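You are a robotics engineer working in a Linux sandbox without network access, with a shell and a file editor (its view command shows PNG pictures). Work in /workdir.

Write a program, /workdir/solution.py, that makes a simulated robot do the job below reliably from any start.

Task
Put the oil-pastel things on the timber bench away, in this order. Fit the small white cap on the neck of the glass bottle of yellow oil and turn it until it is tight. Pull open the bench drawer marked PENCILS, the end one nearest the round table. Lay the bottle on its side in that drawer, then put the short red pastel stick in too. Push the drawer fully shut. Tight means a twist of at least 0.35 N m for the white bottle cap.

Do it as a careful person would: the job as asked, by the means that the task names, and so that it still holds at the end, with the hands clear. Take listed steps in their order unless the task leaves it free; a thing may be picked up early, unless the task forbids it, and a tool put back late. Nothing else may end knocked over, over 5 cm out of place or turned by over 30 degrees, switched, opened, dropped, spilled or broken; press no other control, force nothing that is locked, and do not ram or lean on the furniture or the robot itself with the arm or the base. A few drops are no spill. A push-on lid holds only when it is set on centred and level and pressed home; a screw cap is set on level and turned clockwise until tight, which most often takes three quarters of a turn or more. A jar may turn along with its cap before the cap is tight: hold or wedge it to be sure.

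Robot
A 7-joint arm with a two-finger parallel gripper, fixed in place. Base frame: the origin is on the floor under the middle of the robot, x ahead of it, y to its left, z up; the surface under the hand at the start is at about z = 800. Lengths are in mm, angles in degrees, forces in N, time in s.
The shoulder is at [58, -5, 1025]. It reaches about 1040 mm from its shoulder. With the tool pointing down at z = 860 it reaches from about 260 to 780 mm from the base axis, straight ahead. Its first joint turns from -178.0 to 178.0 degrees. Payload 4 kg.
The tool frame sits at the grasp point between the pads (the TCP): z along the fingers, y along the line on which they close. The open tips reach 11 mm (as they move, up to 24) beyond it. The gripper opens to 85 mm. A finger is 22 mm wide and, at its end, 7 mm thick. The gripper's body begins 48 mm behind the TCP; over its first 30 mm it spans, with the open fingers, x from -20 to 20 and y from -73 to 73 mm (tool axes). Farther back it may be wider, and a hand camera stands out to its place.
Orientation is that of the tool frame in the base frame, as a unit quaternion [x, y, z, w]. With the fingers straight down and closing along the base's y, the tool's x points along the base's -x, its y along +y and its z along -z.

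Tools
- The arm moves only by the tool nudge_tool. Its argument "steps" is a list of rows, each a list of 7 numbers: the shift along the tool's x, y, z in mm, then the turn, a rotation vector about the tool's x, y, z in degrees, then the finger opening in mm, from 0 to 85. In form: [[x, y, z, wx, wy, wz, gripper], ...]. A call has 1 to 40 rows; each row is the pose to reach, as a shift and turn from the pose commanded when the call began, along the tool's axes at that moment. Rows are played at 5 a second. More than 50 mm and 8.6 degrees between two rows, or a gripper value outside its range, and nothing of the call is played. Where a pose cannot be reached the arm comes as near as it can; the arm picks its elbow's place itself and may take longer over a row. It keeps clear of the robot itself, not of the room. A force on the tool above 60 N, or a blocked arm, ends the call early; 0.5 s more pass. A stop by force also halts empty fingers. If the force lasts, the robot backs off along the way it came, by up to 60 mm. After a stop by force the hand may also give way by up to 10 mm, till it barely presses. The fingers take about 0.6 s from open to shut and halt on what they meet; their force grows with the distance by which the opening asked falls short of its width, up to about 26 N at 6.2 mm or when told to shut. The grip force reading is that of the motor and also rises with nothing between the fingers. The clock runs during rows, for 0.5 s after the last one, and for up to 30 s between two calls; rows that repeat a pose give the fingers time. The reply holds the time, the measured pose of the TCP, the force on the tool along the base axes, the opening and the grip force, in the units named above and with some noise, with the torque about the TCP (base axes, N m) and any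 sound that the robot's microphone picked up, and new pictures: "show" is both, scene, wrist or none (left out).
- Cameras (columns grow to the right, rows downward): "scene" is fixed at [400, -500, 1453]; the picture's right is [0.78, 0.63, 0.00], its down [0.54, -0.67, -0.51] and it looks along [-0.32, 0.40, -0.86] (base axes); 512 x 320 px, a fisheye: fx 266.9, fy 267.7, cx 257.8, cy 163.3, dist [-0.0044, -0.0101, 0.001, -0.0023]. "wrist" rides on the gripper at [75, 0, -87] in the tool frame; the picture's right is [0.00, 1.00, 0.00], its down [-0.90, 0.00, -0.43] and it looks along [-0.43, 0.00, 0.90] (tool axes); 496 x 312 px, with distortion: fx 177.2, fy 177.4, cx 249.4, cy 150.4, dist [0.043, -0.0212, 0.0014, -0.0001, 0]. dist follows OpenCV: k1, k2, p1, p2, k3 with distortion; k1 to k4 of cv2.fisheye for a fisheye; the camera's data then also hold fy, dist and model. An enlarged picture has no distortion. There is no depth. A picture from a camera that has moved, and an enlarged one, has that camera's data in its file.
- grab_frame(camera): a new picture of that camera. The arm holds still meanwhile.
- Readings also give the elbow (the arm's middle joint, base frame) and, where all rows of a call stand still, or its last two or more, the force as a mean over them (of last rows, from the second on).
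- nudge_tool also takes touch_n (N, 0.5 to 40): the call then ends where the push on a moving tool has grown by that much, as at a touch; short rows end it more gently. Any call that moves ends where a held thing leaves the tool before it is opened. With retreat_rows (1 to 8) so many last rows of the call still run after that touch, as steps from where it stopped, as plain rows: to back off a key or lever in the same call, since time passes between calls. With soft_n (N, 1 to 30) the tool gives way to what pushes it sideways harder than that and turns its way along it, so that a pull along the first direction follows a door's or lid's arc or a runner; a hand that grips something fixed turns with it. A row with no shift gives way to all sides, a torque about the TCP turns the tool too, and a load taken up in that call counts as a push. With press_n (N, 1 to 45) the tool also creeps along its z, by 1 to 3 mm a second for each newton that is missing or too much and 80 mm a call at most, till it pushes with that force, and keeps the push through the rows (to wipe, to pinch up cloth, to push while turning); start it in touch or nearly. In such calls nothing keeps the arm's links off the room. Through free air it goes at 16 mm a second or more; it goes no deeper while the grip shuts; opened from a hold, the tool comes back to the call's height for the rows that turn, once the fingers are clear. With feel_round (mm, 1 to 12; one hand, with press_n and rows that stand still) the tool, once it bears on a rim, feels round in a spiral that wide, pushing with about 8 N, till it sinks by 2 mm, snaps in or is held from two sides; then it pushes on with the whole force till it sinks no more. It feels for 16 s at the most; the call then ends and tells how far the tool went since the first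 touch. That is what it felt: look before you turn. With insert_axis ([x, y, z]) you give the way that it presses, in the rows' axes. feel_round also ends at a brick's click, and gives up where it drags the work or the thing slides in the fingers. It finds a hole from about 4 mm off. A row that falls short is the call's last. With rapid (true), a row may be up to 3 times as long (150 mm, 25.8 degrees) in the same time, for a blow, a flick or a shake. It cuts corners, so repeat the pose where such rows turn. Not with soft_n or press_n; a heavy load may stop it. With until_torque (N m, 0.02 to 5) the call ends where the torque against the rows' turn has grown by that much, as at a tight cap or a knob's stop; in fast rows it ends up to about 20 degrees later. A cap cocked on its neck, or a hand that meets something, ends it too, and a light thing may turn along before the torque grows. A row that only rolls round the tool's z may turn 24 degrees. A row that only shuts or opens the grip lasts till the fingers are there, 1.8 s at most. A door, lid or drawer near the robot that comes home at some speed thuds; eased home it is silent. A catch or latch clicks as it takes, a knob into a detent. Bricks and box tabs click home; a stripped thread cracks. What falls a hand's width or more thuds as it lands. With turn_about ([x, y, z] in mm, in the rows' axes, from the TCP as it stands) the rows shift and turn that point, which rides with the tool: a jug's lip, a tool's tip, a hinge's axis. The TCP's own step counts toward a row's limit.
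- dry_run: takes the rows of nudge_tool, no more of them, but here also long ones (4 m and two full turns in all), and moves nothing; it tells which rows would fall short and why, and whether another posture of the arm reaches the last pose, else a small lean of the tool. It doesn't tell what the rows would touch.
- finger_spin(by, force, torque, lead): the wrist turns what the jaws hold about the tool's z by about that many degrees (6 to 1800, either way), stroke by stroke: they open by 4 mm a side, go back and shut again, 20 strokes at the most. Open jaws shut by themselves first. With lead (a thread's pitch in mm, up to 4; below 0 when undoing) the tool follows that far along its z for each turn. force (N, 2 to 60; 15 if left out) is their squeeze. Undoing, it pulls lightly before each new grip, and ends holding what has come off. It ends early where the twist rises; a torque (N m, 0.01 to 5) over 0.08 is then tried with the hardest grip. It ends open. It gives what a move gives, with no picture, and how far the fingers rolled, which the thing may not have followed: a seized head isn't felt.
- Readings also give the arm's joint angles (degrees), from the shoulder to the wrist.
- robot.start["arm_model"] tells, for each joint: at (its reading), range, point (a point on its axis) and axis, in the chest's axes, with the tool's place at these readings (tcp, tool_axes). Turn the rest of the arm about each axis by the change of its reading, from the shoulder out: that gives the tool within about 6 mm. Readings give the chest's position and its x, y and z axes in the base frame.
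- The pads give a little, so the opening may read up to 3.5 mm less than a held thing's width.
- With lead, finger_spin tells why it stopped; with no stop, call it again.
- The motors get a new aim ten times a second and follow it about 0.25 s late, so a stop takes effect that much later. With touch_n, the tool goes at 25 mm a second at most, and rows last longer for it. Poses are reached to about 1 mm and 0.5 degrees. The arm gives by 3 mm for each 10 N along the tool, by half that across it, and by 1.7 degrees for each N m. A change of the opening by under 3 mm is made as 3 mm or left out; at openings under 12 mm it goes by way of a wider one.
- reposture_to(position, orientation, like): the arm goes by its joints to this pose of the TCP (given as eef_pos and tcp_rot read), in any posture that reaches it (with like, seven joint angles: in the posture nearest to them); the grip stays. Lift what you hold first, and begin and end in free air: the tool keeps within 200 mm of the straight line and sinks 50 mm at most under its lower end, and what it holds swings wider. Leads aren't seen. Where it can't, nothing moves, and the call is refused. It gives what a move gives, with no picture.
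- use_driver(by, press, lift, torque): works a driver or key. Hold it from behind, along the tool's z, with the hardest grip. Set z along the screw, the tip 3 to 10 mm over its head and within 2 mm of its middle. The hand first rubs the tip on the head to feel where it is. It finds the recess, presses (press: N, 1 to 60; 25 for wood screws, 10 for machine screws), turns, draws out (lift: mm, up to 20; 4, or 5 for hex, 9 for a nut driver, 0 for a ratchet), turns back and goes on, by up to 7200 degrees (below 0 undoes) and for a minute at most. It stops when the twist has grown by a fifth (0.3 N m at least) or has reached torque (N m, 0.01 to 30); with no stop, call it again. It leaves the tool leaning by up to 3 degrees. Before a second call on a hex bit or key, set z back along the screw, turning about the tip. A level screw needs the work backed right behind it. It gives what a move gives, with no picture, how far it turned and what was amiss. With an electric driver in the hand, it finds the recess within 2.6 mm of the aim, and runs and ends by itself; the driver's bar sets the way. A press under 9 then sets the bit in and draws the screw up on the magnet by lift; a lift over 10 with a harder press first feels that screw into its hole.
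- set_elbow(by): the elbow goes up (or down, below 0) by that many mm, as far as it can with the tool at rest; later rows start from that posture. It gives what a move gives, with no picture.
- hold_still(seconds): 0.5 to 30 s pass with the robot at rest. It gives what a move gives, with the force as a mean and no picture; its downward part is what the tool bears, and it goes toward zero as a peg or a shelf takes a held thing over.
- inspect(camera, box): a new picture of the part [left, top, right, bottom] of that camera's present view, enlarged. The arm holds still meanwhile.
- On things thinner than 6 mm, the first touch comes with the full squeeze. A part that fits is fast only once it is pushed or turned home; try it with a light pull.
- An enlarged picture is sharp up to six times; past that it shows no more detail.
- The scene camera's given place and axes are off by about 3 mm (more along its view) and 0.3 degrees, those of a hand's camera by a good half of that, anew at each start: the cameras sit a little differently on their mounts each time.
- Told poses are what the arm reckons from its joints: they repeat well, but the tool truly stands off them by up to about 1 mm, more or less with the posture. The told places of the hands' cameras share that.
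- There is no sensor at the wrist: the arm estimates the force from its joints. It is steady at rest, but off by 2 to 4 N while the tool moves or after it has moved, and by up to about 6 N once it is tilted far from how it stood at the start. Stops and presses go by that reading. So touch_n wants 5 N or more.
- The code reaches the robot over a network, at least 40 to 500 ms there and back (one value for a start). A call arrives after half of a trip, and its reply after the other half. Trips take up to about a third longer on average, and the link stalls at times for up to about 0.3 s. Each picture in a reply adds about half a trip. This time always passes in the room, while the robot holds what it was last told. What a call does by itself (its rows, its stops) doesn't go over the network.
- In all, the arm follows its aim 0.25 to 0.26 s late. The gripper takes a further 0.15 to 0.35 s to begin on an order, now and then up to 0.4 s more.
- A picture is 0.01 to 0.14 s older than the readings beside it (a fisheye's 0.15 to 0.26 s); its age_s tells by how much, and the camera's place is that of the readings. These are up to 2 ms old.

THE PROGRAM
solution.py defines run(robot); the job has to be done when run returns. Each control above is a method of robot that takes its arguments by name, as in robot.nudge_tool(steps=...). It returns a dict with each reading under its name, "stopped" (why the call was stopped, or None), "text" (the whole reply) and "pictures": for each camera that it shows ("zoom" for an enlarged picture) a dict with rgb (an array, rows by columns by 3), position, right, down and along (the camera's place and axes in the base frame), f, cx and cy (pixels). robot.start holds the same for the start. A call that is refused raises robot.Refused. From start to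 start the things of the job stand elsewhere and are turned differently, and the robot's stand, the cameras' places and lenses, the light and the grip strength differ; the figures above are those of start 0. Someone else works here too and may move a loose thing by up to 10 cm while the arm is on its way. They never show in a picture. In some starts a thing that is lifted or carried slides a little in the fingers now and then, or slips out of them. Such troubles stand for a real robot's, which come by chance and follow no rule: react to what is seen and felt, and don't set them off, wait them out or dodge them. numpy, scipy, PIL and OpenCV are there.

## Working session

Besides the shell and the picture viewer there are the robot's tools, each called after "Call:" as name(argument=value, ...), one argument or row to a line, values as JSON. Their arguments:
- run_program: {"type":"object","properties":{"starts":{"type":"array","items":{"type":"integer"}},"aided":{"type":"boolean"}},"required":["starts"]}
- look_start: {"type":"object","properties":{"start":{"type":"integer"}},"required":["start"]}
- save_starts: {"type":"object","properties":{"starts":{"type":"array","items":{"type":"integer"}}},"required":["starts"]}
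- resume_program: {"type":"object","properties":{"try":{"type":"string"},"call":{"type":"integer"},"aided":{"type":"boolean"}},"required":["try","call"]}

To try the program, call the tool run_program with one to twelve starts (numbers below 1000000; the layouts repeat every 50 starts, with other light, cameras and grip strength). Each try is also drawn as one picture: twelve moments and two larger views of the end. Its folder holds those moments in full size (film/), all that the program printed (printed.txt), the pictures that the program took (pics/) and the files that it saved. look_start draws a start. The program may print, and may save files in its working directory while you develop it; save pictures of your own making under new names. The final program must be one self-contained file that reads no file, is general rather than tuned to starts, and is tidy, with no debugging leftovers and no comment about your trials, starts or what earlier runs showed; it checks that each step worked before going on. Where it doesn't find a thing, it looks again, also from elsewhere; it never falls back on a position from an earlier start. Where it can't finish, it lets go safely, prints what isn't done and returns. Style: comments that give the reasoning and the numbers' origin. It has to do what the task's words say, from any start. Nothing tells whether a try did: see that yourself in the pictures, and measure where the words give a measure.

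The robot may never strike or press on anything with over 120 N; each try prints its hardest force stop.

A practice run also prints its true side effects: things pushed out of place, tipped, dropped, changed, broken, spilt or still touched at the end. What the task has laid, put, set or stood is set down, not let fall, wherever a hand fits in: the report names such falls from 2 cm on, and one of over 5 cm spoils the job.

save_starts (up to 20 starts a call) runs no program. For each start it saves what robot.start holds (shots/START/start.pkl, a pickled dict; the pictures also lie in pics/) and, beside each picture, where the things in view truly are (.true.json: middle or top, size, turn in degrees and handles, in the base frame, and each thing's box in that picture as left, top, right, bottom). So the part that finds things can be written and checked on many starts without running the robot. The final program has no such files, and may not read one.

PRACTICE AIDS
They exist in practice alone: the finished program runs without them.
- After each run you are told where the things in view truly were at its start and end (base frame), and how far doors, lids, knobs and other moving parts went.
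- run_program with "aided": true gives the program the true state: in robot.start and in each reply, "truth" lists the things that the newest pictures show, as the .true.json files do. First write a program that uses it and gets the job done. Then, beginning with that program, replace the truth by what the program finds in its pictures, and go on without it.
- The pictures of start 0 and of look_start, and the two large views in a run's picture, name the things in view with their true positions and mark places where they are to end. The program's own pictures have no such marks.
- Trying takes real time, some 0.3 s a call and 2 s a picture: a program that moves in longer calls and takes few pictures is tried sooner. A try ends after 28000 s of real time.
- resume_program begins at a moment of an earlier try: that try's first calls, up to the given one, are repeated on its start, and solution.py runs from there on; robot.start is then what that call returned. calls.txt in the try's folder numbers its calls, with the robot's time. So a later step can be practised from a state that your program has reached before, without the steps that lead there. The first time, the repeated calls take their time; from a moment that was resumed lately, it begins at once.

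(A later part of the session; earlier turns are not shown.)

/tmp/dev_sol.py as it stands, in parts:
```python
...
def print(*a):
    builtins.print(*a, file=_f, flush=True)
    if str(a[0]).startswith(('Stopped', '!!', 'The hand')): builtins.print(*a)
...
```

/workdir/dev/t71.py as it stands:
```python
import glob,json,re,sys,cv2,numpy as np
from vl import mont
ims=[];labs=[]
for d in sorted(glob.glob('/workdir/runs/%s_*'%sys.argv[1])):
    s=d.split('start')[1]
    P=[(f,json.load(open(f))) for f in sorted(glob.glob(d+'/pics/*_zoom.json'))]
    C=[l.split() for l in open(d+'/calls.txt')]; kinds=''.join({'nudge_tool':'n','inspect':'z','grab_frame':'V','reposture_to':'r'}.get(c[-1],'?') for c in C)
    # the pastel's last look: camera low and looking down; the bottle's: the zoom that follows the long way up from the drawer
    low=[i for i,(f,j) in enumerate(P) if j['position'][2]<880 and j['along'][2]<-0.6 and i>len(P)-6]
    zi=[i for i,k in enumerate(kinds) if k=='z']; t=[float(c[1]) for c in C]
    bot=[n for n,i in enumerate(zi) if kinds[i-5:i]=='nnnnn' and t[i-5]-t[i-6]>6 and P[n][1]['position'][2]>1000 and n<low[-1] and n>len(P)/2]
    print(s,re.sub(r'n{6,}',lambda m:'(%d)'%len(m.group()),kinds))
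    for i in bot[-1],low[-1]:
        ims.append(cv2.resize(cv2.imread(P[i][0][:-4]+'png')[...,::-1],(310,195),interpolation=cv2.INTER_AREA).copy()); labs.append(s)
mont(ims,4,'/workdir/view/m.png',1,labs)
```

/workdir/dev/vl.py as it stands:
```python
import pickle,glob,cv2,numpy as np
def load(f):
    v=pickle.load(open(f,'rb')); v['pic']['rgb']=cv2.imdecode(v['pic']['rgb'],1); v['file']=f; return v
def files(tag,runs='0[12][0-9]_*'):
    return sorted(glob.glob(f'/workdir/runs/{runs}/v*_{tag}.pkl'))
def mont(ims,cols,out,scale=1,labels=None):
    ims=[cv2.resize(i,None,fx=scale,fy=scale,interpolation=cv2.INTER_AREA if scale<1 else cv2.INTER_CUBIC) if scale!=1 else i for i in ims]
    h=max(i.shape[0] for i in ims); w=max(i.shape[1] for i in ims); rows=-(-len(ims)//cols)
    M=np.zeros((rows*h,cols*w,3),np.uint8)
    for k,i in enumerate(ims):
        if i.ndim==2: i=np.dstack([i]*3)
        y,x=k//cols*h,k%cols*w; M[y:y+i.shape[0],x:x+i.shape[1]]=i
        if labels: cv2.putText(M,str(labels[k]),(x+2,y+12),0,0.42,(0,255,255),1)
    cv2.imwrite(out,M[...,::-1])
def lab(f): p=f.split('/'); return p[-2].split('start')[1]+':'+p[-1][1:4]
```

View /workdir/view/m.png

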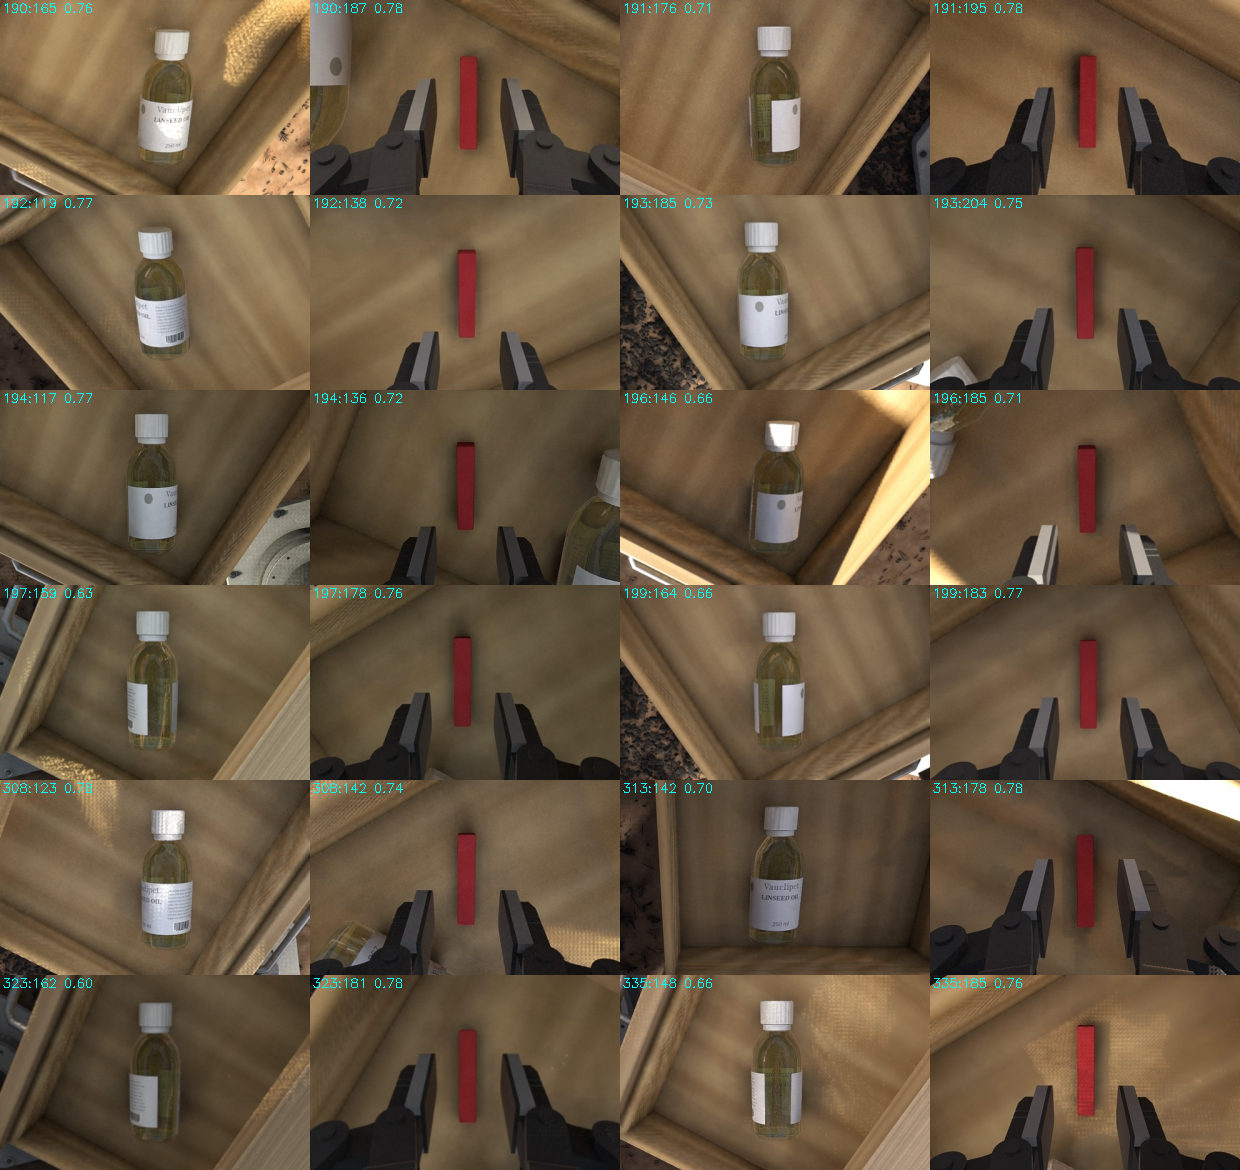

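```bash
cd /workdir/dev && python - <<'E'
s=open('t71.py').read()
a=s.index("    bot=["); b=s.index("    print(s")
s=s[:a]+"    after=[m.end()-1 for m in re.finditer(r'n+Vn+Vn+z',kinds)][-1]; bot=[zi.index(after)]\n"+s[b:]
open('t71.py','w').write(s)
E
rm ../view/m.png; python t71.py 066
```

```text
206845 rVrVrVrrVrVzzzrnznznnz(9)rrnznznnz(9)rnznznnz(6)znz(31)rrnz(6)znrrrrnznznnznnnnVnnnnVnnnnnzrrnznznnz(9)znnrrnz(7)zn
331948 rVrVrVrrVrVzzzrnznznnz(9)rVzzzrnznznnz(13)rnznznnz(6)znz(33)rrnz(6)znrnznznnznnnnVnnnnV(6)zrnznznnz(11)znnrrnz(7)zn
457022 rVrVrVrVrVzzzrnznznnz(11)rrnznznnz(6)znz(54)rrnz(7)znrrnznznnznnnnVnnnnVnnnnnzrrrrnznznnz(9)znnrrnz(7)zn
512003 rVrVrVrrVVzzzrnznznnz(11)rrnznznnz(6)znz(31)rrnz(6)znrnznznnznnnnVnnnnVnnnnnzrnznznnz(10)znnrrnz(7)zn
569410 rVrVrVrrVrVzzzzzrnznznnz(6)znz(55)rrnz(6)znrrnznznnznnnnnVnnnnVnnnnnzrnznznnz(9)znnrrnz(7)zn
618317 rVrVrVrrVVzzzrnznznnz(9)rrnznznnz(9)rnznznnz(6)znz(77)rrnz(7)znrrnznznnznnnnVnnnnV(6)zrnznznnz(10)znnrrnz(7)zn
681526 rVrVrVrrVrVzzzrnznznnz(9)rrnznznnz(9)rnznznnz(6)znz(31)rrnz(6)znrnznznnznnnnVnnnnVnnnnnzrrnznznnz(11)znnrnz(7)zn
73129 rVrVrVrrVrVzzzrnznznnz(11)rrnznznnz(9)rnznznnz(9)znz(32)rrnz(6)znrnznznnznnnnVnnnnVnnnnnzrnznznnz(9)znnrnz(7)zn
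793633 rVrVrVrVrVzzzrnznznnz(9)rrnznznnz(6)znz(31)rrnz(6)znrrnznznnznnnnVnnnnVnnnnnzrnznznnz(9)znnrnz(7)zn
840036 rVrVrVrrVrVzzzrnznznnz(9)rrnznznnz(10)rnznznnz(7)znz(56)rrnz(6)znrrnznznnznnnnVnnnnVnnnnnzrnznznnz(11)rrnznznnz(9)znnrrnz(7)zn
904747 rVrVrVrrVrVzzzrnznznnz(9)rrnznznnz(10)rnznznnz(7)znz(54)rrnz(7)znrrrnznznnznnnnVnnnnVnnnnnzrrnznznnz(9)znnrrnz(7)zn
95241 rVrVrVrVrVzzzrrnznznnz(12)rrnznznnz(6)znz(103)rrnz(6)znrrrnznznnznnnnVnnnnVnnnnnzrnznznnz(12)znnrnz(7)zn
```

View /workdir/view/m.png

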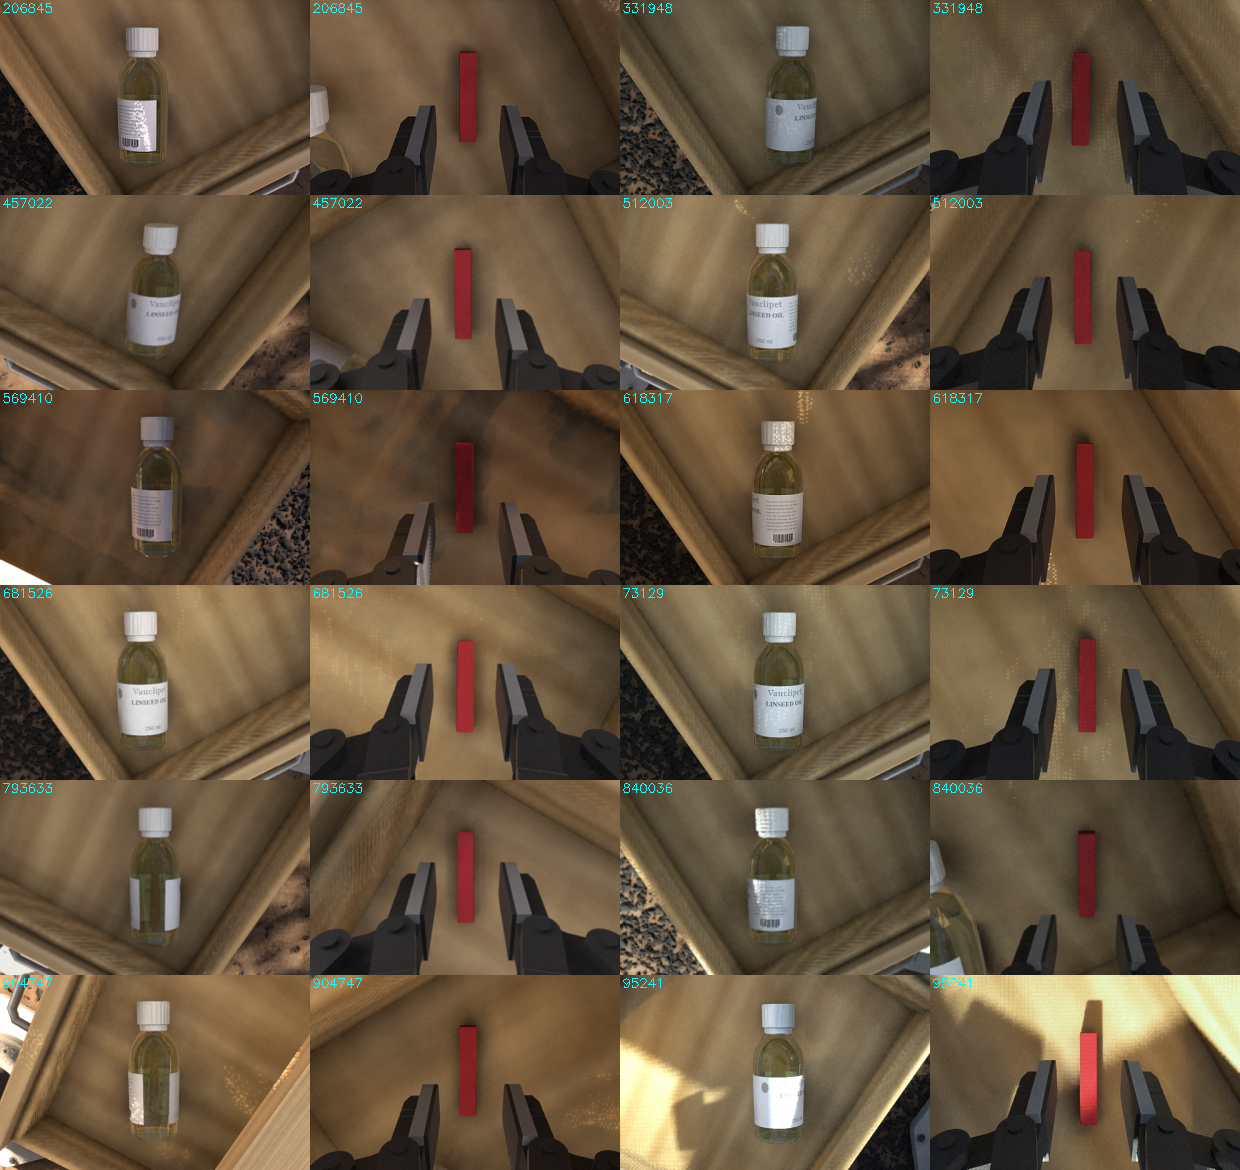

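```bash
cd /workdir; wc -l solution.py; ls runs/066_start331948; sed -n 1,70p runs/066_start331948/calls.txt | cut -c1-220; ls runs/066_start331948/pics | head -80
```

```text
1713 solution.py
calls.txt
film
film.png
pics
printed.txt
solution.py
1 6.3 s reposture_to
2 6.4 s grab_frame
3 9.8 s reposture_to
4 9.9 s grab_frame
5 13.4 s reposture_to
6 13.5 s grab_frame
7 19.3 s reposture_to
8 22.1 s reposture_to
9 22.2 s grab_frame
10 23.1 s reposture_to
11 23.2 s grab_frame
12 23.8 s inspect
13 24.2 s inspect
14 25.8 s inspect
15 30.3 s reposture_to
16 31.9 s nudge_tool
17 31.9 s inspect
18 34.0 s nudge_tool
19 34.1 s inspect
20 35.1 s nudge_tool
21 36.4 s nudge_tool
22 36.5 s inspect
23 38.8 s nudge_tool
24 39.5 s nudge_tool
25 41.6 s nudge_tool
26 43.4 s nudge_tool
27 44.9 s nudge_tool
28 46.1 s nudge_tool
29 47.9 s nudge_tool
30 49.1 s nudge_tool
31 51.0 s nudge_tool
32 54.5 s reposture_to
33 54.6 s grab_frame
34 55.1 s inspect
35 55.5 s inspect
36 57.1 s inspect
37 63.9 s reposture_to
38 65.7 s nudge_tool
39 65.8 s inspect
40 67.8 s nudge_tool
41 67.9 s inspect
42 68.8 s nudge_tool
43 70.1 s nudge_tool
44 70.3 s inspect
45 72.5 s nudge_tool
46 73.3 s nudge_tool
47 75.2 s nudge_tool
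48 76.8 s nudge_tool
49 78.1 s nudge_tool
50 80.7 s nudge_tool
51 85.3 s nudge_tool
52 87.7 s nudge_tool
53 88.9 s nudge_tool
54 93.5 s nudge_tool
55 95.1 s nudge_tool
56 96.7 s nudge_tool
57 98.3 s nudge_tool
58 106.3 s reposture_to
59 107.5 s nudge_tool
60 107.6 s inspect
61 109.4 s nudge_tool
62 109.5 s inspect
63 110.4 s nudge_tool
64 111.6 s nudge_tool
65 111.7 s inspect
66 114.0 s nudge_tool
67 114.8 s nudge_tool
68 116.4 s nudge_tool
69 117.4 s nudge_tool
70 119.2 s nudge_tool
000_scene.json
000_scene.png
000_wrist.json
000_wrist.png
003_wrist.json
003_wrist.png
005_wrist.json
005_wrist.png
008_wrist.json
008_wrist.png
012_wrist.json
012_wrist.png
014_wrist.json
014_wrist.png
015_zoom.json
015_zoom.png
016_zoom.json
016_zoom.png
017_zoom.json
017_zoom.png
022_zoom.json
022_zoom.png
024_zoom.json
024_zoom.png
027_zoom.json
027_zoom.png
041_wrist.json
041_wrist.png
042_zoom.json
042_zoom.png
043_zoom.json
043_zoom.png
044_zoom.json
044_zoom.png
049_zoom.json
049_zoom.png
051_zoom.json
051_zoom.png
055_zoom.json
055_zoom.png
076_zoom.json
076_zoom.png
078_zoom.json
078_zoom.png
081_zoom.json
081_zoom.png
090_zoom.json
090_zoom.png
092_zoom.json
092_zoom.png
136_zoom.json
136_zoom.png
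145_zoom.json
145_zoom.png
150_zoom.json
150_zoom.png
152_zoom.json
152_zoom.png
155_zoom.json
155_zoom.png
160_wrist.json
160_wrist.png
166_wrist.json
166_wrist.png
174_zoom.json
174_zoom.png
178_zoom.json
178_zoom.png
180_zoom.json
180_zoom.png
183_zoom.json
183_zoom.png
196_zoom.json
196_zoom.png
203_zoom.json
203_zoom.png
212_zoom.json
212_zoom.png
```

```bash
cd /workdir; python - <<'E'
from PIL import Image, ImageDraw
names="014_wrist 015_zoom 016_zoom 022_zoom 024_zoom 027_zoom 041_wrist 042_zoom 043_zoom 049_zoom 051_zoom 055_zoom".split()
W,H=496,312
im=Image.new('RGB',(W*3,H*4))
for i,n in enumerate(names):
    p=Image.open(f'runs/066_start331948/pics/{n}.png').convert('RGB'); p.thumbnail((W,H))
    ImageDraw.Draw(p).text((4,4),n,fill=(255,0,0))
    im.paste(p,((i%3)*W,(i//3)*H))
im.save('/tmp/m331948.png')
E
grep -n "^def \|^class \|    def " solution.py | sed -n 1,200p
```

```text
36:class Stuck(Exception):
40:class Slipped(Exception):
46:def unit(vector):
50:def level(heading):
56:def heading_of(vector):
60:def wrapped(angle, period=360.0):
64:def at_height(point, z):
68:def apart(a, b):
73:def turn(axis, angle):
77:def make_pose(position, rotation):
83:def tool_pose(position, heading, pitch, roll=0.0):
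91:def heading_and_pitch(pose):
97:def placed(pose, position):
101:def shifted(pose, offset):
105:def raised_to(pose, z):
109:def backed(pose, distance):
113:def rolled(pose, angle):
117:def to_base(frame, points):
121:def to_local(frame, points):
127:def box(frame, low, high):
130:    def distance(points):
136:def rod(start, end, radius):
139:    def distance(points):
145:def distance_from(obstacles, points):
176:def chains_of(plans):
182:class Planner:
185:    def __init__(self, start):
196:    def forward(self, joints):
210:    def solve(self, targets, joints, rounds):
225:    def hand_clearance(self, poses, obstacles, opening):
230:    def clearance(self, joints, obstacles, opening):
241:    def joint_room(self, joints):
244:    def within_reach(self, poses):
249:    def sift(self, plans, obstacles):
258:    def postures(self, targets):
271:    def choose(self, plans, obstacles, now):
290:    def play(self, chains, joints, obstacles, openings):
314:    def route(self, now, goal, obstacles, opening):
318:        def clear(a, b):
335:class Hand:
338:    def __init__(self, robot):
346:    def pose(self):
350:    def position(self):
354:    def joints(self):
358:    def width(self):
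361:    def play(self, rows, **options):
370:    def row_to(self, target):
374:    def move(self, target, speed=200.0, spin=40.0, **options):
385:    def go(self, *targets, within=4.0, **options):
402:    def settle(self, target):
405:    def press(self, force, rows=6):
408:    def turn_step(self, angle, shift=(0, 0, 0), rows=5, **options):
416:    def twist(self, angle, speed, **options):
421:    def feel(self, target, force=6.0, speed=20.0):
427:    def grip(self, opening):
433:    def travel(self, goal, obstacles):
438:    def reposture(self, goal, splits=4):
468:class Thing(namedtuple("Thing", "name middle heading lying capped inverted", defaults=(0.0, False, False, False))):
472:    def radius(self):
476:    def length(self):
481:    def floor(self):
486:    def on_top(self):
491:    def fallen(self):
496:    def footprint(self):
499:    def ends(self):
504:    def resting_on(self, floor):
507:    def shift_by(self, shifts):
513:    def shifted(self, shift):
517:    def turn_to(self, other):
522:    def change_to(self, other):
528:    def carry_along(self, pose, other):
534:class View:
537:    def __init__(self, picture, pose, width):
559:    def project(self, points):
570:    def pixel_size(self, point):
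574:    def sample(self, image, points):
579:    def likeness(self, points):
590:    def edge_score(self, image, points, tangents, weights, reach):
602:def blurred(image, pixels):
606:def climb(score, start, reach, finest):
621:def polyline(corners, spacing):
630:def square(cell, half):
636:def blend(layers):
641:def across_planks(views):
647:    def comb(heading):
655:def bench_cues(view, plane):
668:def rough_benches(views):
695:def seam_score(view, bench):
707:def fit_bench(view, bench):
713:    def frames(tries):
716:    def scores(tries, reach):
734:def rim(height, radius, begin, end, weight, count=12):
743:def flanks(begin, end, radius, weight, count=4):
749:def dome(height, radius, weight, count=5):
756:def stick_ends(length, weight):
783:def lay_out(view, outline, feet, axes):
792:def rate(view, thing, shifts, reach, outline=None):
807:def fit(view, thing):
809:    def score(shifts, reach):
817:def scan(view, thing, places, count):
831:def disc(centre, radius, spacing=4.0):
837:class Eyes:
840:    def __init__(self, hand):
846:    def view(self):
850:    def zoom(self, point, span, width=None):
861:    def close_look(self, thing):
865:        def best(state):
879:    def find(self, view, guesses, best=None, best_score=0):
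890:    def find_again(self, thing):
899:    def sag(self, bottle, gripped):
907:    def cap_and_neck(self, cap, bottle):
912:        def place(thing, outline, image, lowest, enough):
913:            def score(shifts, reach):
923:    def find_handle(self, bench, expected):
929:            def score(shifts, reach):
972:def pinch_pose(thing, heading, pitch, roll=0.0):
980:class Job:
981:    def __init__(self, robot):
996:    def inward(self):
1000:    def reach(self, point):
1003:    def bearing(self, point):
1006:    def handle(self, pulled):
1009:    def drawer_parts(self, pulled):
1016:    def obstacles(self, but=None, drawer=True):
1032:    def travel(self, posture):
1037:    def hover(self, pose, z=HOVER_Z):
1044:    def way_in(self, grasp, standoff):
1048:    def way_out(self, pose, standoff):
1051:    def choose(self, plans, but=None, drawer=True):
1056:    def repeat(self, step):
1072:    def find_bench(self):
1098:    def look_from_above(self, target, side, height=480.0):
1113:    def guesses(self, name):
1126:    def need(self, *names):
1144:    def look_again(self, name, supposed):
1154:    def pick(self, name, choice, width):
1185:    def set_down(self, pose, opening):
1195:    def let_go(self):
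1206:    def well_placed(self, thing):
1211:    def free_spots(self, name):
1236:    def moving_plans(self, name):
1262:    def move_on_bench(self, choice):
1277:    def rearrange(self, name):
1290:    def grasps(self, name, height=BOTTLE_GRIP_HEIGHT):
1330:    def capping_plans(self):
1342:    def righting_plans(self):
1361:    def cap_bottle(self):
1399:    def set_cap_on(self, held):
1427:    def run_cap_down(self, stroke):
1443:    def tighten_cap(self):
1467:    def handle_choice(self, now, then):
1483:    def longest_pull(self):
1492:    def see_handle(self):
1505:    def take_handle(self, goal):
1533:    def slide_drawer(self, goal):
1551:    def open_drawer(self):
1556:    def shut_drawer(self):
1562:    def drawer_spots(self, margin, count=9):
1569:    def lower_into_drawer(self, end, height, opening):
1575:    def stays_where_it_fell(self, name, choice):
1579:    def laying_poses(self, lean):
1601:    def bottle_plans(self):
1627:    def lay_bottle(self):
1655:    def pastel_plans(self):
1677:    def put_pastel(self):
1698:def run(robot):
```

View /tmp/m331948.png

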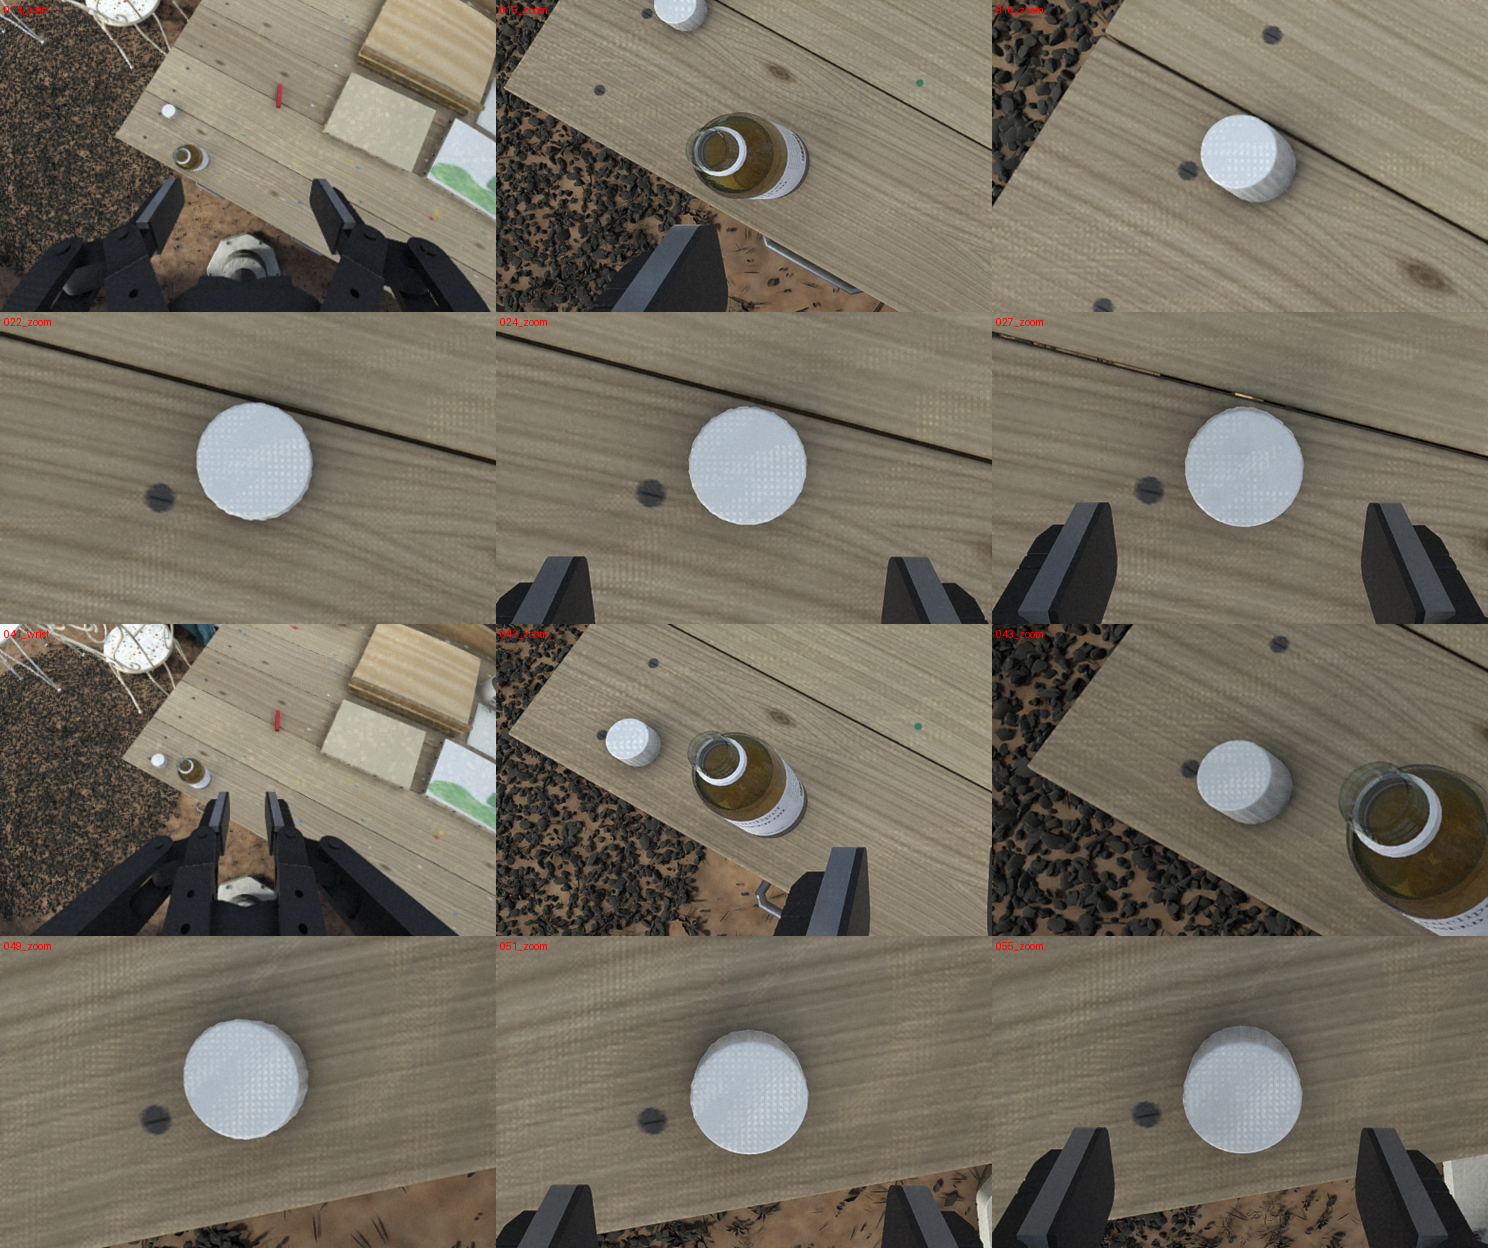

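```bash
cd /workdir; sed -n 1056,1071p solution.py; sed -n 1098,1290p solution.py; sed -n 1361,1398p solution.py; python - <<'E'
import json
for n in "022_zoom 024_zoom 027_zoom 041_wrist 049_zoom 055_zoom".split():
    d=json.load(open(f'/workdir/runs/066_start331948/pics/{n}.json')); print(n,{k:d[k] for k in d if k in('position','along')})
E
cat runs/066_start331948/printed.txt; cmp solution.py runs/066_start331948/solution.py && echo same
```

```text
    def repeat(self, step):
        """Try a step until it tells that it is done."""
        self.setbacks, self.moves = 0, Counter()
        for _ in range(15):
            try:
                if step():
                    return
            except Slipped:
                self.let_go()
                self.setbacks += 1
                # What slipped may have pushed other things about.
                self.things = {name: thing for name, thing in self.things.items() if not thing.on_top}
        raise Stuck("a step kept going wrong")

    # ---- looking

    def look_from_above(self, target, side, height=480.0):
        """Put the camera over the near side of a point, with that point well above the fingers in its picture."""
        plans = []
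        for slant, swing in itertools.product((20, 28, 36, 44, 12), (0, -15, 15)):
            heading = self.bearing(target) + side + swing
            # The camera looks 25.5 degrees under the fingers' line; the point is to lie 14 over its axis.
            pose = tool_pose(np.zeros(3), heading, 90 - slant + 14 - 25.5)
            camera = target + height * (UP - np.tan(np.radians(slant)) * level(heading))
            pose = placed(pose, camera - pose[:3, :3] @ CAMERA_IN_TOOL)
            plans.append(Plan([pose], 85.0, 0.3 * abs(slant - 20) + 0.2 * abs(swing)))
        choice = self.choose(plans)
        if choice:
            self.travel(choice[1])
        return bool(choice)

    def guesses(self, name):
        """How and where a thing may lie.  One that slipped may have fallen over, or into the drawer."""
        usual = Thing(name, np.zeros(3), lying=name == "pastel", capped=self.capped)
        top = to_base(self.bench, [(x, y, BENCH_Z) for x in range(4, 640, 4) for y in range(-800, -3, 4)
                                   if x < CLUTTER_X + 20 or y > CLUTTER_Y - 20])
        found = [(usual.resting_on(BENCH_Z), top)]
        if self.pulled > 0:
            lying = usual._replace(lying=True)
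            found.append((lying.resting_on(DRAWER_FLOOR_Z), self.drawer_spots(lying.radius, 60)))
            if not usual.lying:
                found.append((lying.resting_on(BENCH_Z), top[::3]))
        return found

    def need(self, *names):
        """Search for those of the things whose place isn't known: from one
        viewpoint after another, first in whole pictures, then part by part."""
        viewpoints = list(VIEWPOINTS)
        if self.pulled > 0:
            viewpoints.insert(1, (-self.pulled / 2, DRAWER_Y, 0))
        for enlarged, (x, y, side) in itertools.product((False, True), viewpoints):
            target = to_base(self.bench, (x, y, BENCH_Z))
            if set(names) - set(self.things) and self.look_from_above(target, side):
                for centre in disc(target, 150, 150) if enlarged else [target]:
                    view = self.eyes.zoom(centre, 250) if enlarged else self.eyes.view()
                    for name in sorted(set(names) - set(self.things)):
                        thing = self.eyes.find(view, self.guesses(name))
                        if thing:
                            self.things[name] = thing
        if set(names) - set(self.things):
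            raise Stuck("not found: " + ", ".join(sorted(set(names) - set(self.things))))

    def look_again(self, name, supposed):
        """See a thing anew from where the hand is; gives how far it is from where it was supposed."""
        seen = self.eyes.find_again(self.things.pop(name))
        if seen is None:
            return np.inf
        self.things[name] = seen
        return supposed.change_to(seen)

    # ---- picking up and setting down

    def pick(self, name, choice, width):
        """Play a plan's first three poses and take hold of the thing.

        It is looked at again on the way, since someone may have moved it.  Gives it
        as it lay, or None, with the hand back up, if that didn't work.  From then on
        its place counts as unknown, so that it is searched for should it slip.
        """
        plan, posture = choice
        high, near, grasp = plan.poses[:3]
        planned = self.things[name]
        self.travel(posture)
        self.hand.grip(plan.opening)
        if self.look_again(name, planned) > 25:
            self.setbacks += name not in self.things
            return None
        near = planned.carry_along(near, self.things[name])
        self.hand.go(near)
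        if self.look_again(name, planned) < 30:
            grasp = planned.carry_along(grasp, self.things[name])
            near = backed(grasp, STANDOFF[name])
            self.hand.go(near, backed(grasp, 0.55 * STANDOFF[name]), speed=100)
            if self.look_again(name, self.things[name]) < 8 and not self.hand.feel(grasp, speed=25):
                self.hand.settle(grasp)
                if abs(self.hand.grip(0) - width) < 5:
                    self.hand.trail = [self.hand.pose]
                    return self.things.pop(name)
                self.hand.grip(plan.opening)
        self.hand.go(near, high)
        self.setbacks += 1
        return None

    def set_down(self, pose, opening):
        """Lower what is held until it bears, also if it slid in the fingers, and let go.
        A touch that comes early may be a flicker of the force reading, and is tried again, firmer."""
        for force in (6, 12):
            if not self.hand.feel(shifted(pose, -45 * UP), force, speed=12):
                raise Stuck("nothing was felt under the held thing")
            if self.hand.position[2] < pose[2, 3] + 5:
                break
        self.hand.grip(opening)

    def let_go(self):
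        """Take what is still carried back the way it came and set it down; then clear off."""
        trail = self.hand.trail
        opening = min(85, self.hand.width + 26)
        if trail and self.hand.grip(0) > 5:       # the fingers take a moment to shut on nothing
            self.hand.go(*trail[:0:-1], speed=120, within=8)
            if self.hand.width > 5:
                self.set_down(trail[0], opening)
        self.hand.grip(opening)
        self.hand.go(*self.way_out(self.hand.pose, 40)[1:], speed=120)

    def well_placed(self, thing):
        """Within the upright hand's reach, and off the bench's edges."""
        x, y, _ = to_local(self.bench, thing.middle)
        return NEAREST_SPOT - 40 < self.reach(thing.middle) < UPRIGHT_REACH[thing.name] and x > 36 and y < -36

    def free_spots(self, name):
        """Some places on the bench, with their costs, that the upright hand reaches: away
        from the edges and the other things, and not in the hand's way to those."""
        grid = [(x, y, BENCH_Z) for x in range(44, 460, 8) for y in range(-644, -43, 8) if x < 260 or y > -400]
        spots = to_base(self.bench, grid)
        reach = np.linalg.norm((spots - self.planner.shoulder)[:, :2], axis=1)
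        way = np.linalg.norm(spots - at_height(self.things[name].middle, BENCH_Z), axis=1)
        fit = (reach > NEAREST_SPOT) & (reach < UPRIGHT_REACH[name] - 10) & (way > 25 + 50 * self.moves[name])
        costs = (0.04 * np.abs(reach - 585) + 0.015 * way
                 + 0.12 * np.maximum(0, 100 - np.abs(grid)[:, :2].min(axis=1)))
        for other in self.things.values():
            if other.name != name and other.on_top:
                foot = at_height(other.middle, BENCH_Z)
                gap = np.linalg.norm(spots - foot, axis=1)
                fit &= gap > 95
                costs += 0.1 * np.maximum(0, 170 - gap)
                if name == "bottle" and other.name == "cap" and self.reach(foot) > UPRIGHT_REACH["cap"]:
                    costs += 0.15 * np.maximum(0, 200 - rod(at_height(self.planner.shoulder, BENCH_Z), foot, 0)(spots))
        chosen = []
        while fit.any() and len(chosen) < 10:
            best = np.argmin(np.where(fit, costs, np.inf))
            chosen.append((costs[best], spots[best]))
            fit &= np.linalg.norm(spots - spots[best], axis=1) > 40
        return chosen

    def moving_plans(self, name):
        """A thing is carried just over the bench, and higher only where something lies between."""
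        thing = self.things[name]
        foot = at_height(thing.middle, BENCH_Z)
        others = [other for other in self.things.values() if other.name != name and other.on_top]
        drag = max(0, self.reach(foot) - LIFTING_REACH) if name == "bottle" else 0
        plans, grasps = [], self.grasps(name, LOW_GRIP_HEIGHT)
        for cost, spot in self.free_spots(name):
            track = rod(foot, spot, thing.footprint + 12)
            crossed = {other.name for other in others if track(at_height(other.middle, BENCH_Z)) < other.footprint}
            if crossed and drag > 0:
                continue
            lift = 36.0 if crossed else 14.0
            for grasp, swing in itertools.product(grasps, (0, -30, 30)):
                begin = grasp.poses[0]
                change = wrapped(self.bearing(spot) - self.bearing(foot)) + swing
                rotation = turn("z", change)
                moved = thing._replace(middle=at_height(spot, thing.middle[2]), heading=thing.heading + change)
                end = make_pose(spot + rotation @ (begin[:3, 3] - foot), rotation @ begin[:3, :3])
                way_in, way_out = self.way_in(begin, STANDOFF[name]), self.way_out(end, STANDOFF[name])
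                lifted, over = shifted(begin, lift * UP + drag * unit(spot - foot)), shifted(end, lift * UP)
                arch = way_in[1::-1] + way_out[:0:-1] if "bottle" in crossed else []
                total = cost + grasp.cost + 0.05 * abs(swing) + 0.5 * lift + 5 * len(arch)
                plans.append(Plan([*way_in, lifted, *arch, over, *way_out], grasp.opening, total, (grasp.note, moved)))
        return plans

    def move_on_bench(self, choice):
        """Play a plan whose note holds a thing's width and the thing as it is to end; tells whether it was taken."""
        plan = choice[0]
        width, moved = plan.note
        if not self.pick(moved.name, choice, width):
            return False
        begin, lifted, *way, end, back, high = plan.poses[2:]
        self.hand.go(shifted(self.hand.pose, (lifted - begin)[:3, 3]), speed=60, within=8)
        self.hand.go(*way, speed=110, spin=25, within=8)
        self.set_down(end, plan.opening)
        self.things[moved.name] = moved
        self.hand.go(back, speed=120)
        self.hand.go(high)
        return True

    def rearrange(self, name):
        """Move a thing to a better place.  Where there is no way, or that hasn't helped, another may be in the way."""
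        wanted = self.things[name]
        done = self.moves if self.well_placed(wanted) else {**self.moves, name: 0}
        on_top = [thing for thing in self.things.values() if thing.on_top]
        on_top.sort(key=lambda thing: (done.get(thing.name, 0), apart(thing.middle, wanted.middle)))
        for thing in on_top:
            choice = self.choose(self.moving_plans(thing.name), but=thing.name)
            if choice:
                self.moves[thing.name] += self.move_on_bench(choice)
                return
        raise Stuck(f"the {name} is out of reach")

    def grasps(self, name, height=BOTTLE_GRIP_HEIGHT):
    def cap_bottle(self):
        self.need("bottle", "cap", "pastel")
        if not self.well_placed(self.things["bottle"]):
            self.rearrange("bottle")
            return False
        fallen = self.things["cap"].fallen
        choice = self.choose(self.righting_plans() if fallen else self.capping_plans(), but="cap")
        if choice is None:
            self.rearrange("cap")
            return False
        if fallen:
            self.move_on_bench(choice)
            self.setbacks += 1
            return False
        cap = self.pick("cap", choice, 2 * CAP_RADIUS)
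        if not cap:
            return False
        held = to_local(self.hand.pose, cap.middle)
        self.hand.go(*choice[0].poses[3:6])
        if self.look_again("bottle", self.things["bottle"]) > 25 or not self.set_cap_on(held):
            self.let_go()
            self.things["cap"] = cap
            self.setbacks += 1
            return False
        self.run_cap_down(choice[0].note)
        # The torque is read to about 0.06 N m, so a close result is followed by another go.
        torque = 0.0
        for margin in (0.08, 0.06, 0.03, 0, 0, 0):
            torque = max(torque, self.tighten_cap())
            if torque >= TIGHT + margin:
                break
        else:
            raise Stuck("the cap didn't get tight")
        self.capped = True
        self.things["bottle"] = self.things["bottle"]._replace(capped=True).resting_on(BENCH_Z)
        self.hand.go(raised_to(self.hand.pose, CAP_CARRY_Z), self.hover(self.hand.pose))
        return True

022_zoom {'position': [612.8, 527.0, 1127.2], 'along': [-0.0911, -0.0252, -0.9956]}
024_zoom {'position': [639.2, 556.0, 1002.4], 'along': [-0.0909, -0.0253, -0.9955]}
027_zoom {'position': [649.9, 558.0, 973.9], 'along': [-0.0925, -0.0282, -0.9954]}
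041_wrist {'position': [522.7, 252.1, 1280.1], 'along': [0.2117, 0.1209, -0.9698]}
049_zoom {'position': [546.4, 487.9, 1118.5], 'along': [-0.2616, 0.0529, -0.9637]}
055_zoom {'position': [592.4, 536.1, 964.5], 'along': [-0.266, 0.0542, -0.9624]}
same
```

```bash
cd /workdir; python dev/t71.py 066; sed -n 1655,1713p solution.py; grep -n "Slipped" solution.py
```

```text
206845 rVrVrVrrVrVzzzrnznznnz(9)rrnznznnz(9)rnznznnz(6)znz(31)rrnz(6)znrrrrnznznnznnnnVnnnnVnnnnnzrrnznznnz(9)znnrrnz(7)zn
331948 rVrVrVrrVrVzzzrnznznnz(9)rVzzzrnznznnz(13)rnznznnz(6)znz(33)rrnz(6)znrnznznnznnnnVnnnnV(6)zrnznznnz(11)znnrrnz(7)zn
457022 rVrVrVrVrVzzzrnznznnz(11)rrnznznnz(6)znz(54)rrnz(7)znrrnznznnznnnnVnnnnVnnnnnzrrrrnznznnz(9)znnrrnz(7)zn
512003 rVrVrVrrVVzzzrnznznnz(11)rrnznznnz(6)znz(31)rrnz(6)znrnznznnznnnnVnnnnVnnnnnzrnznznnz(10)znnrrnz(7)zn
569410 rVrVrVrrVrVzzzzzrnznznnz(6)znz(55)rrnz(6)znrrnznznnznnnnnVnnnnVnnnnnzrnznznnz(9)znnrrnz(7)zn
618317 rVrVrVrrVVzzzrnznznnz(9)rrnznznnz(9)rnznznnz(6)znz(77)rrnz(7)znrrnznznnznnnnVnnnnV(6)zrnznznnz(10)znnrrnz(7)zn
681526 rVrVrVrrVrVzzzrnznznnz(9)rrnznznnz(9)rnznznnz(6)znz(31)rrnz(6)znrnznznnznnnnVnnnnVnnnnnzrrnznznnz(11)znnrnz(7)zn
73129 rVrVrVrrVrVzzzrnznznnz(11)rrnznznnz(9)rnznznnz(9)znz(32)rrnz(6)znrnznznnznnnnVnnnnVnnnnnzrnznznnz(9)znnrnz(7)zn
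793633 rVrVrVrVrVzzzrnznznnz(9)rrnznznnz(6)znz(31)rrnz(6)znrrnznznnznnnnVnnnnVnnnnnzrnznznnz(9)znnrnz(7)zn
840036 rVrVrVrrVrVzzzrnznznnz(9)rrnznznnz(10)rnznznnz(7)znz(56)rrnz(6)znrrnznznnznnnnVnnnnVnnnnnzrnznznnz(11)rrnznznnz(9)znnrrnz(7)zn
904747 rVrVrVrrVrVzzzrnznznnz(9)rrnznznnz(10)rnznznnz(7)znz(54)rrnz(7)znrrrnznznnznnnnVnnnnVnnnnnzrrnznznnz(9)znnrrnz(7)zn
95241 rVrVrVrVrVzzzrrnznznnz(12)rrnznznnz(6)znz(103)rrnz(6)znrrrnznznnznnnnVnnnnVnnnnnzrnznznnz(12)znnrnz(7)zn
    def pastel_plans(self):
        pastel = self.things["pastel"]
        obstacles = self.obstacles("pastel")
        plans = []
        for pitch in (90, 75, 60):
            ends = []
            for spot, heading in itertools.product(self.drawer_spots(38), self.inward + np.arange(0, 360, 30)):
                lying = pastel._replace(middle=spot + PASTEL_WIDTH / 2 * UP, heading=heading)
                gap = distance_from(obstacles, np.linspace(*lying.ends(), 5)).min()
                if gap > 20:
                    pose = pinch_pose(lying, heading, pitch)
                    ends.append(Plan([pose, raised_to(pose, 870)], 36.0, 0.2 * max(0, 60 - gap), lying))
            ends = self.planner.sift(ends, obstacles)
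            for heading, end in itertools.product((pastel.heading, pastel.heading + 180), ends[:130]):
                grasp = pinch_pose(pastel, heading, pitch)
                over = raised_to(end.poses[0], 870)
                poses = [*self.way_in(grasp, STANDOFF["pastel"]), raised_to(grasp, 860),
                         over, end.poses[0], over, self.hover(over)]
                change = abs(wrapped(end.note.heading - heading))
                plans.append(Plan(poses, 36.0, end.cost + 0.2 * (90 - pitch) + 0.02 * change, end.note))
        return plans

    def put_pastel(self):
        self.need("pastel")
        choice = self.choose(self.pastel_plans(), but="pastel")
        if self.stays_where_it_fell("pastel", choice):
            return True
        if choice is None:
            self.rearrange("pastel")
            return False
        if not self.pick("pastel", choice, PASTEL_WIDTH):
            return False
        *way, end, over, high = choice[0].poses[3:]
        self.hand.go(*way)
        self.lower_into_drawer(end, 15, 30)
        self.hand.go(shifted(end, 70 * UP))
        self.things["pastel"] = choice[0].note
        seen = self.look_again("pastel", choice[0].note) < 60
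        self.hand.go(over, high)
        self.setbacks += not seen
        return seen


def run(robot):
    job = Job(robot)
    steps = [("capping the bottle", job.cap_bottle), ("opening the drawer", job.open_drawer),
             ("laying the bottle in the drawer", job.lay_bottle), ("putting the pastel in", job.put_pastel),
             ("shutting the drawer", job.shut_drawer)]
    try:
        job.find_bench()
        while steps:
            job.repeat(steps[0][1])
            steps.pop(0)
    except (Stuck, robot.Refused) as trouble:
        print(f"Stopped: {trouble}. Not done: {', '.join(name for name, _ in steps)}.")
        try:
            job.let_go()
        except (Stuck, Slipped, robot.Refused):
            print("The hand couldn't be taken clear.")
40:class Slipped(Exception):
367:            raise Slipped()
393:                    raise Slipped() if self.trail else Stuck("the arm was stopped on its way")
1063:            except Slipped:
1572:            raise Slipped()
1645:                raise Slipped()
1712:        except (Stuck, Slipped, robot.Refused):
```

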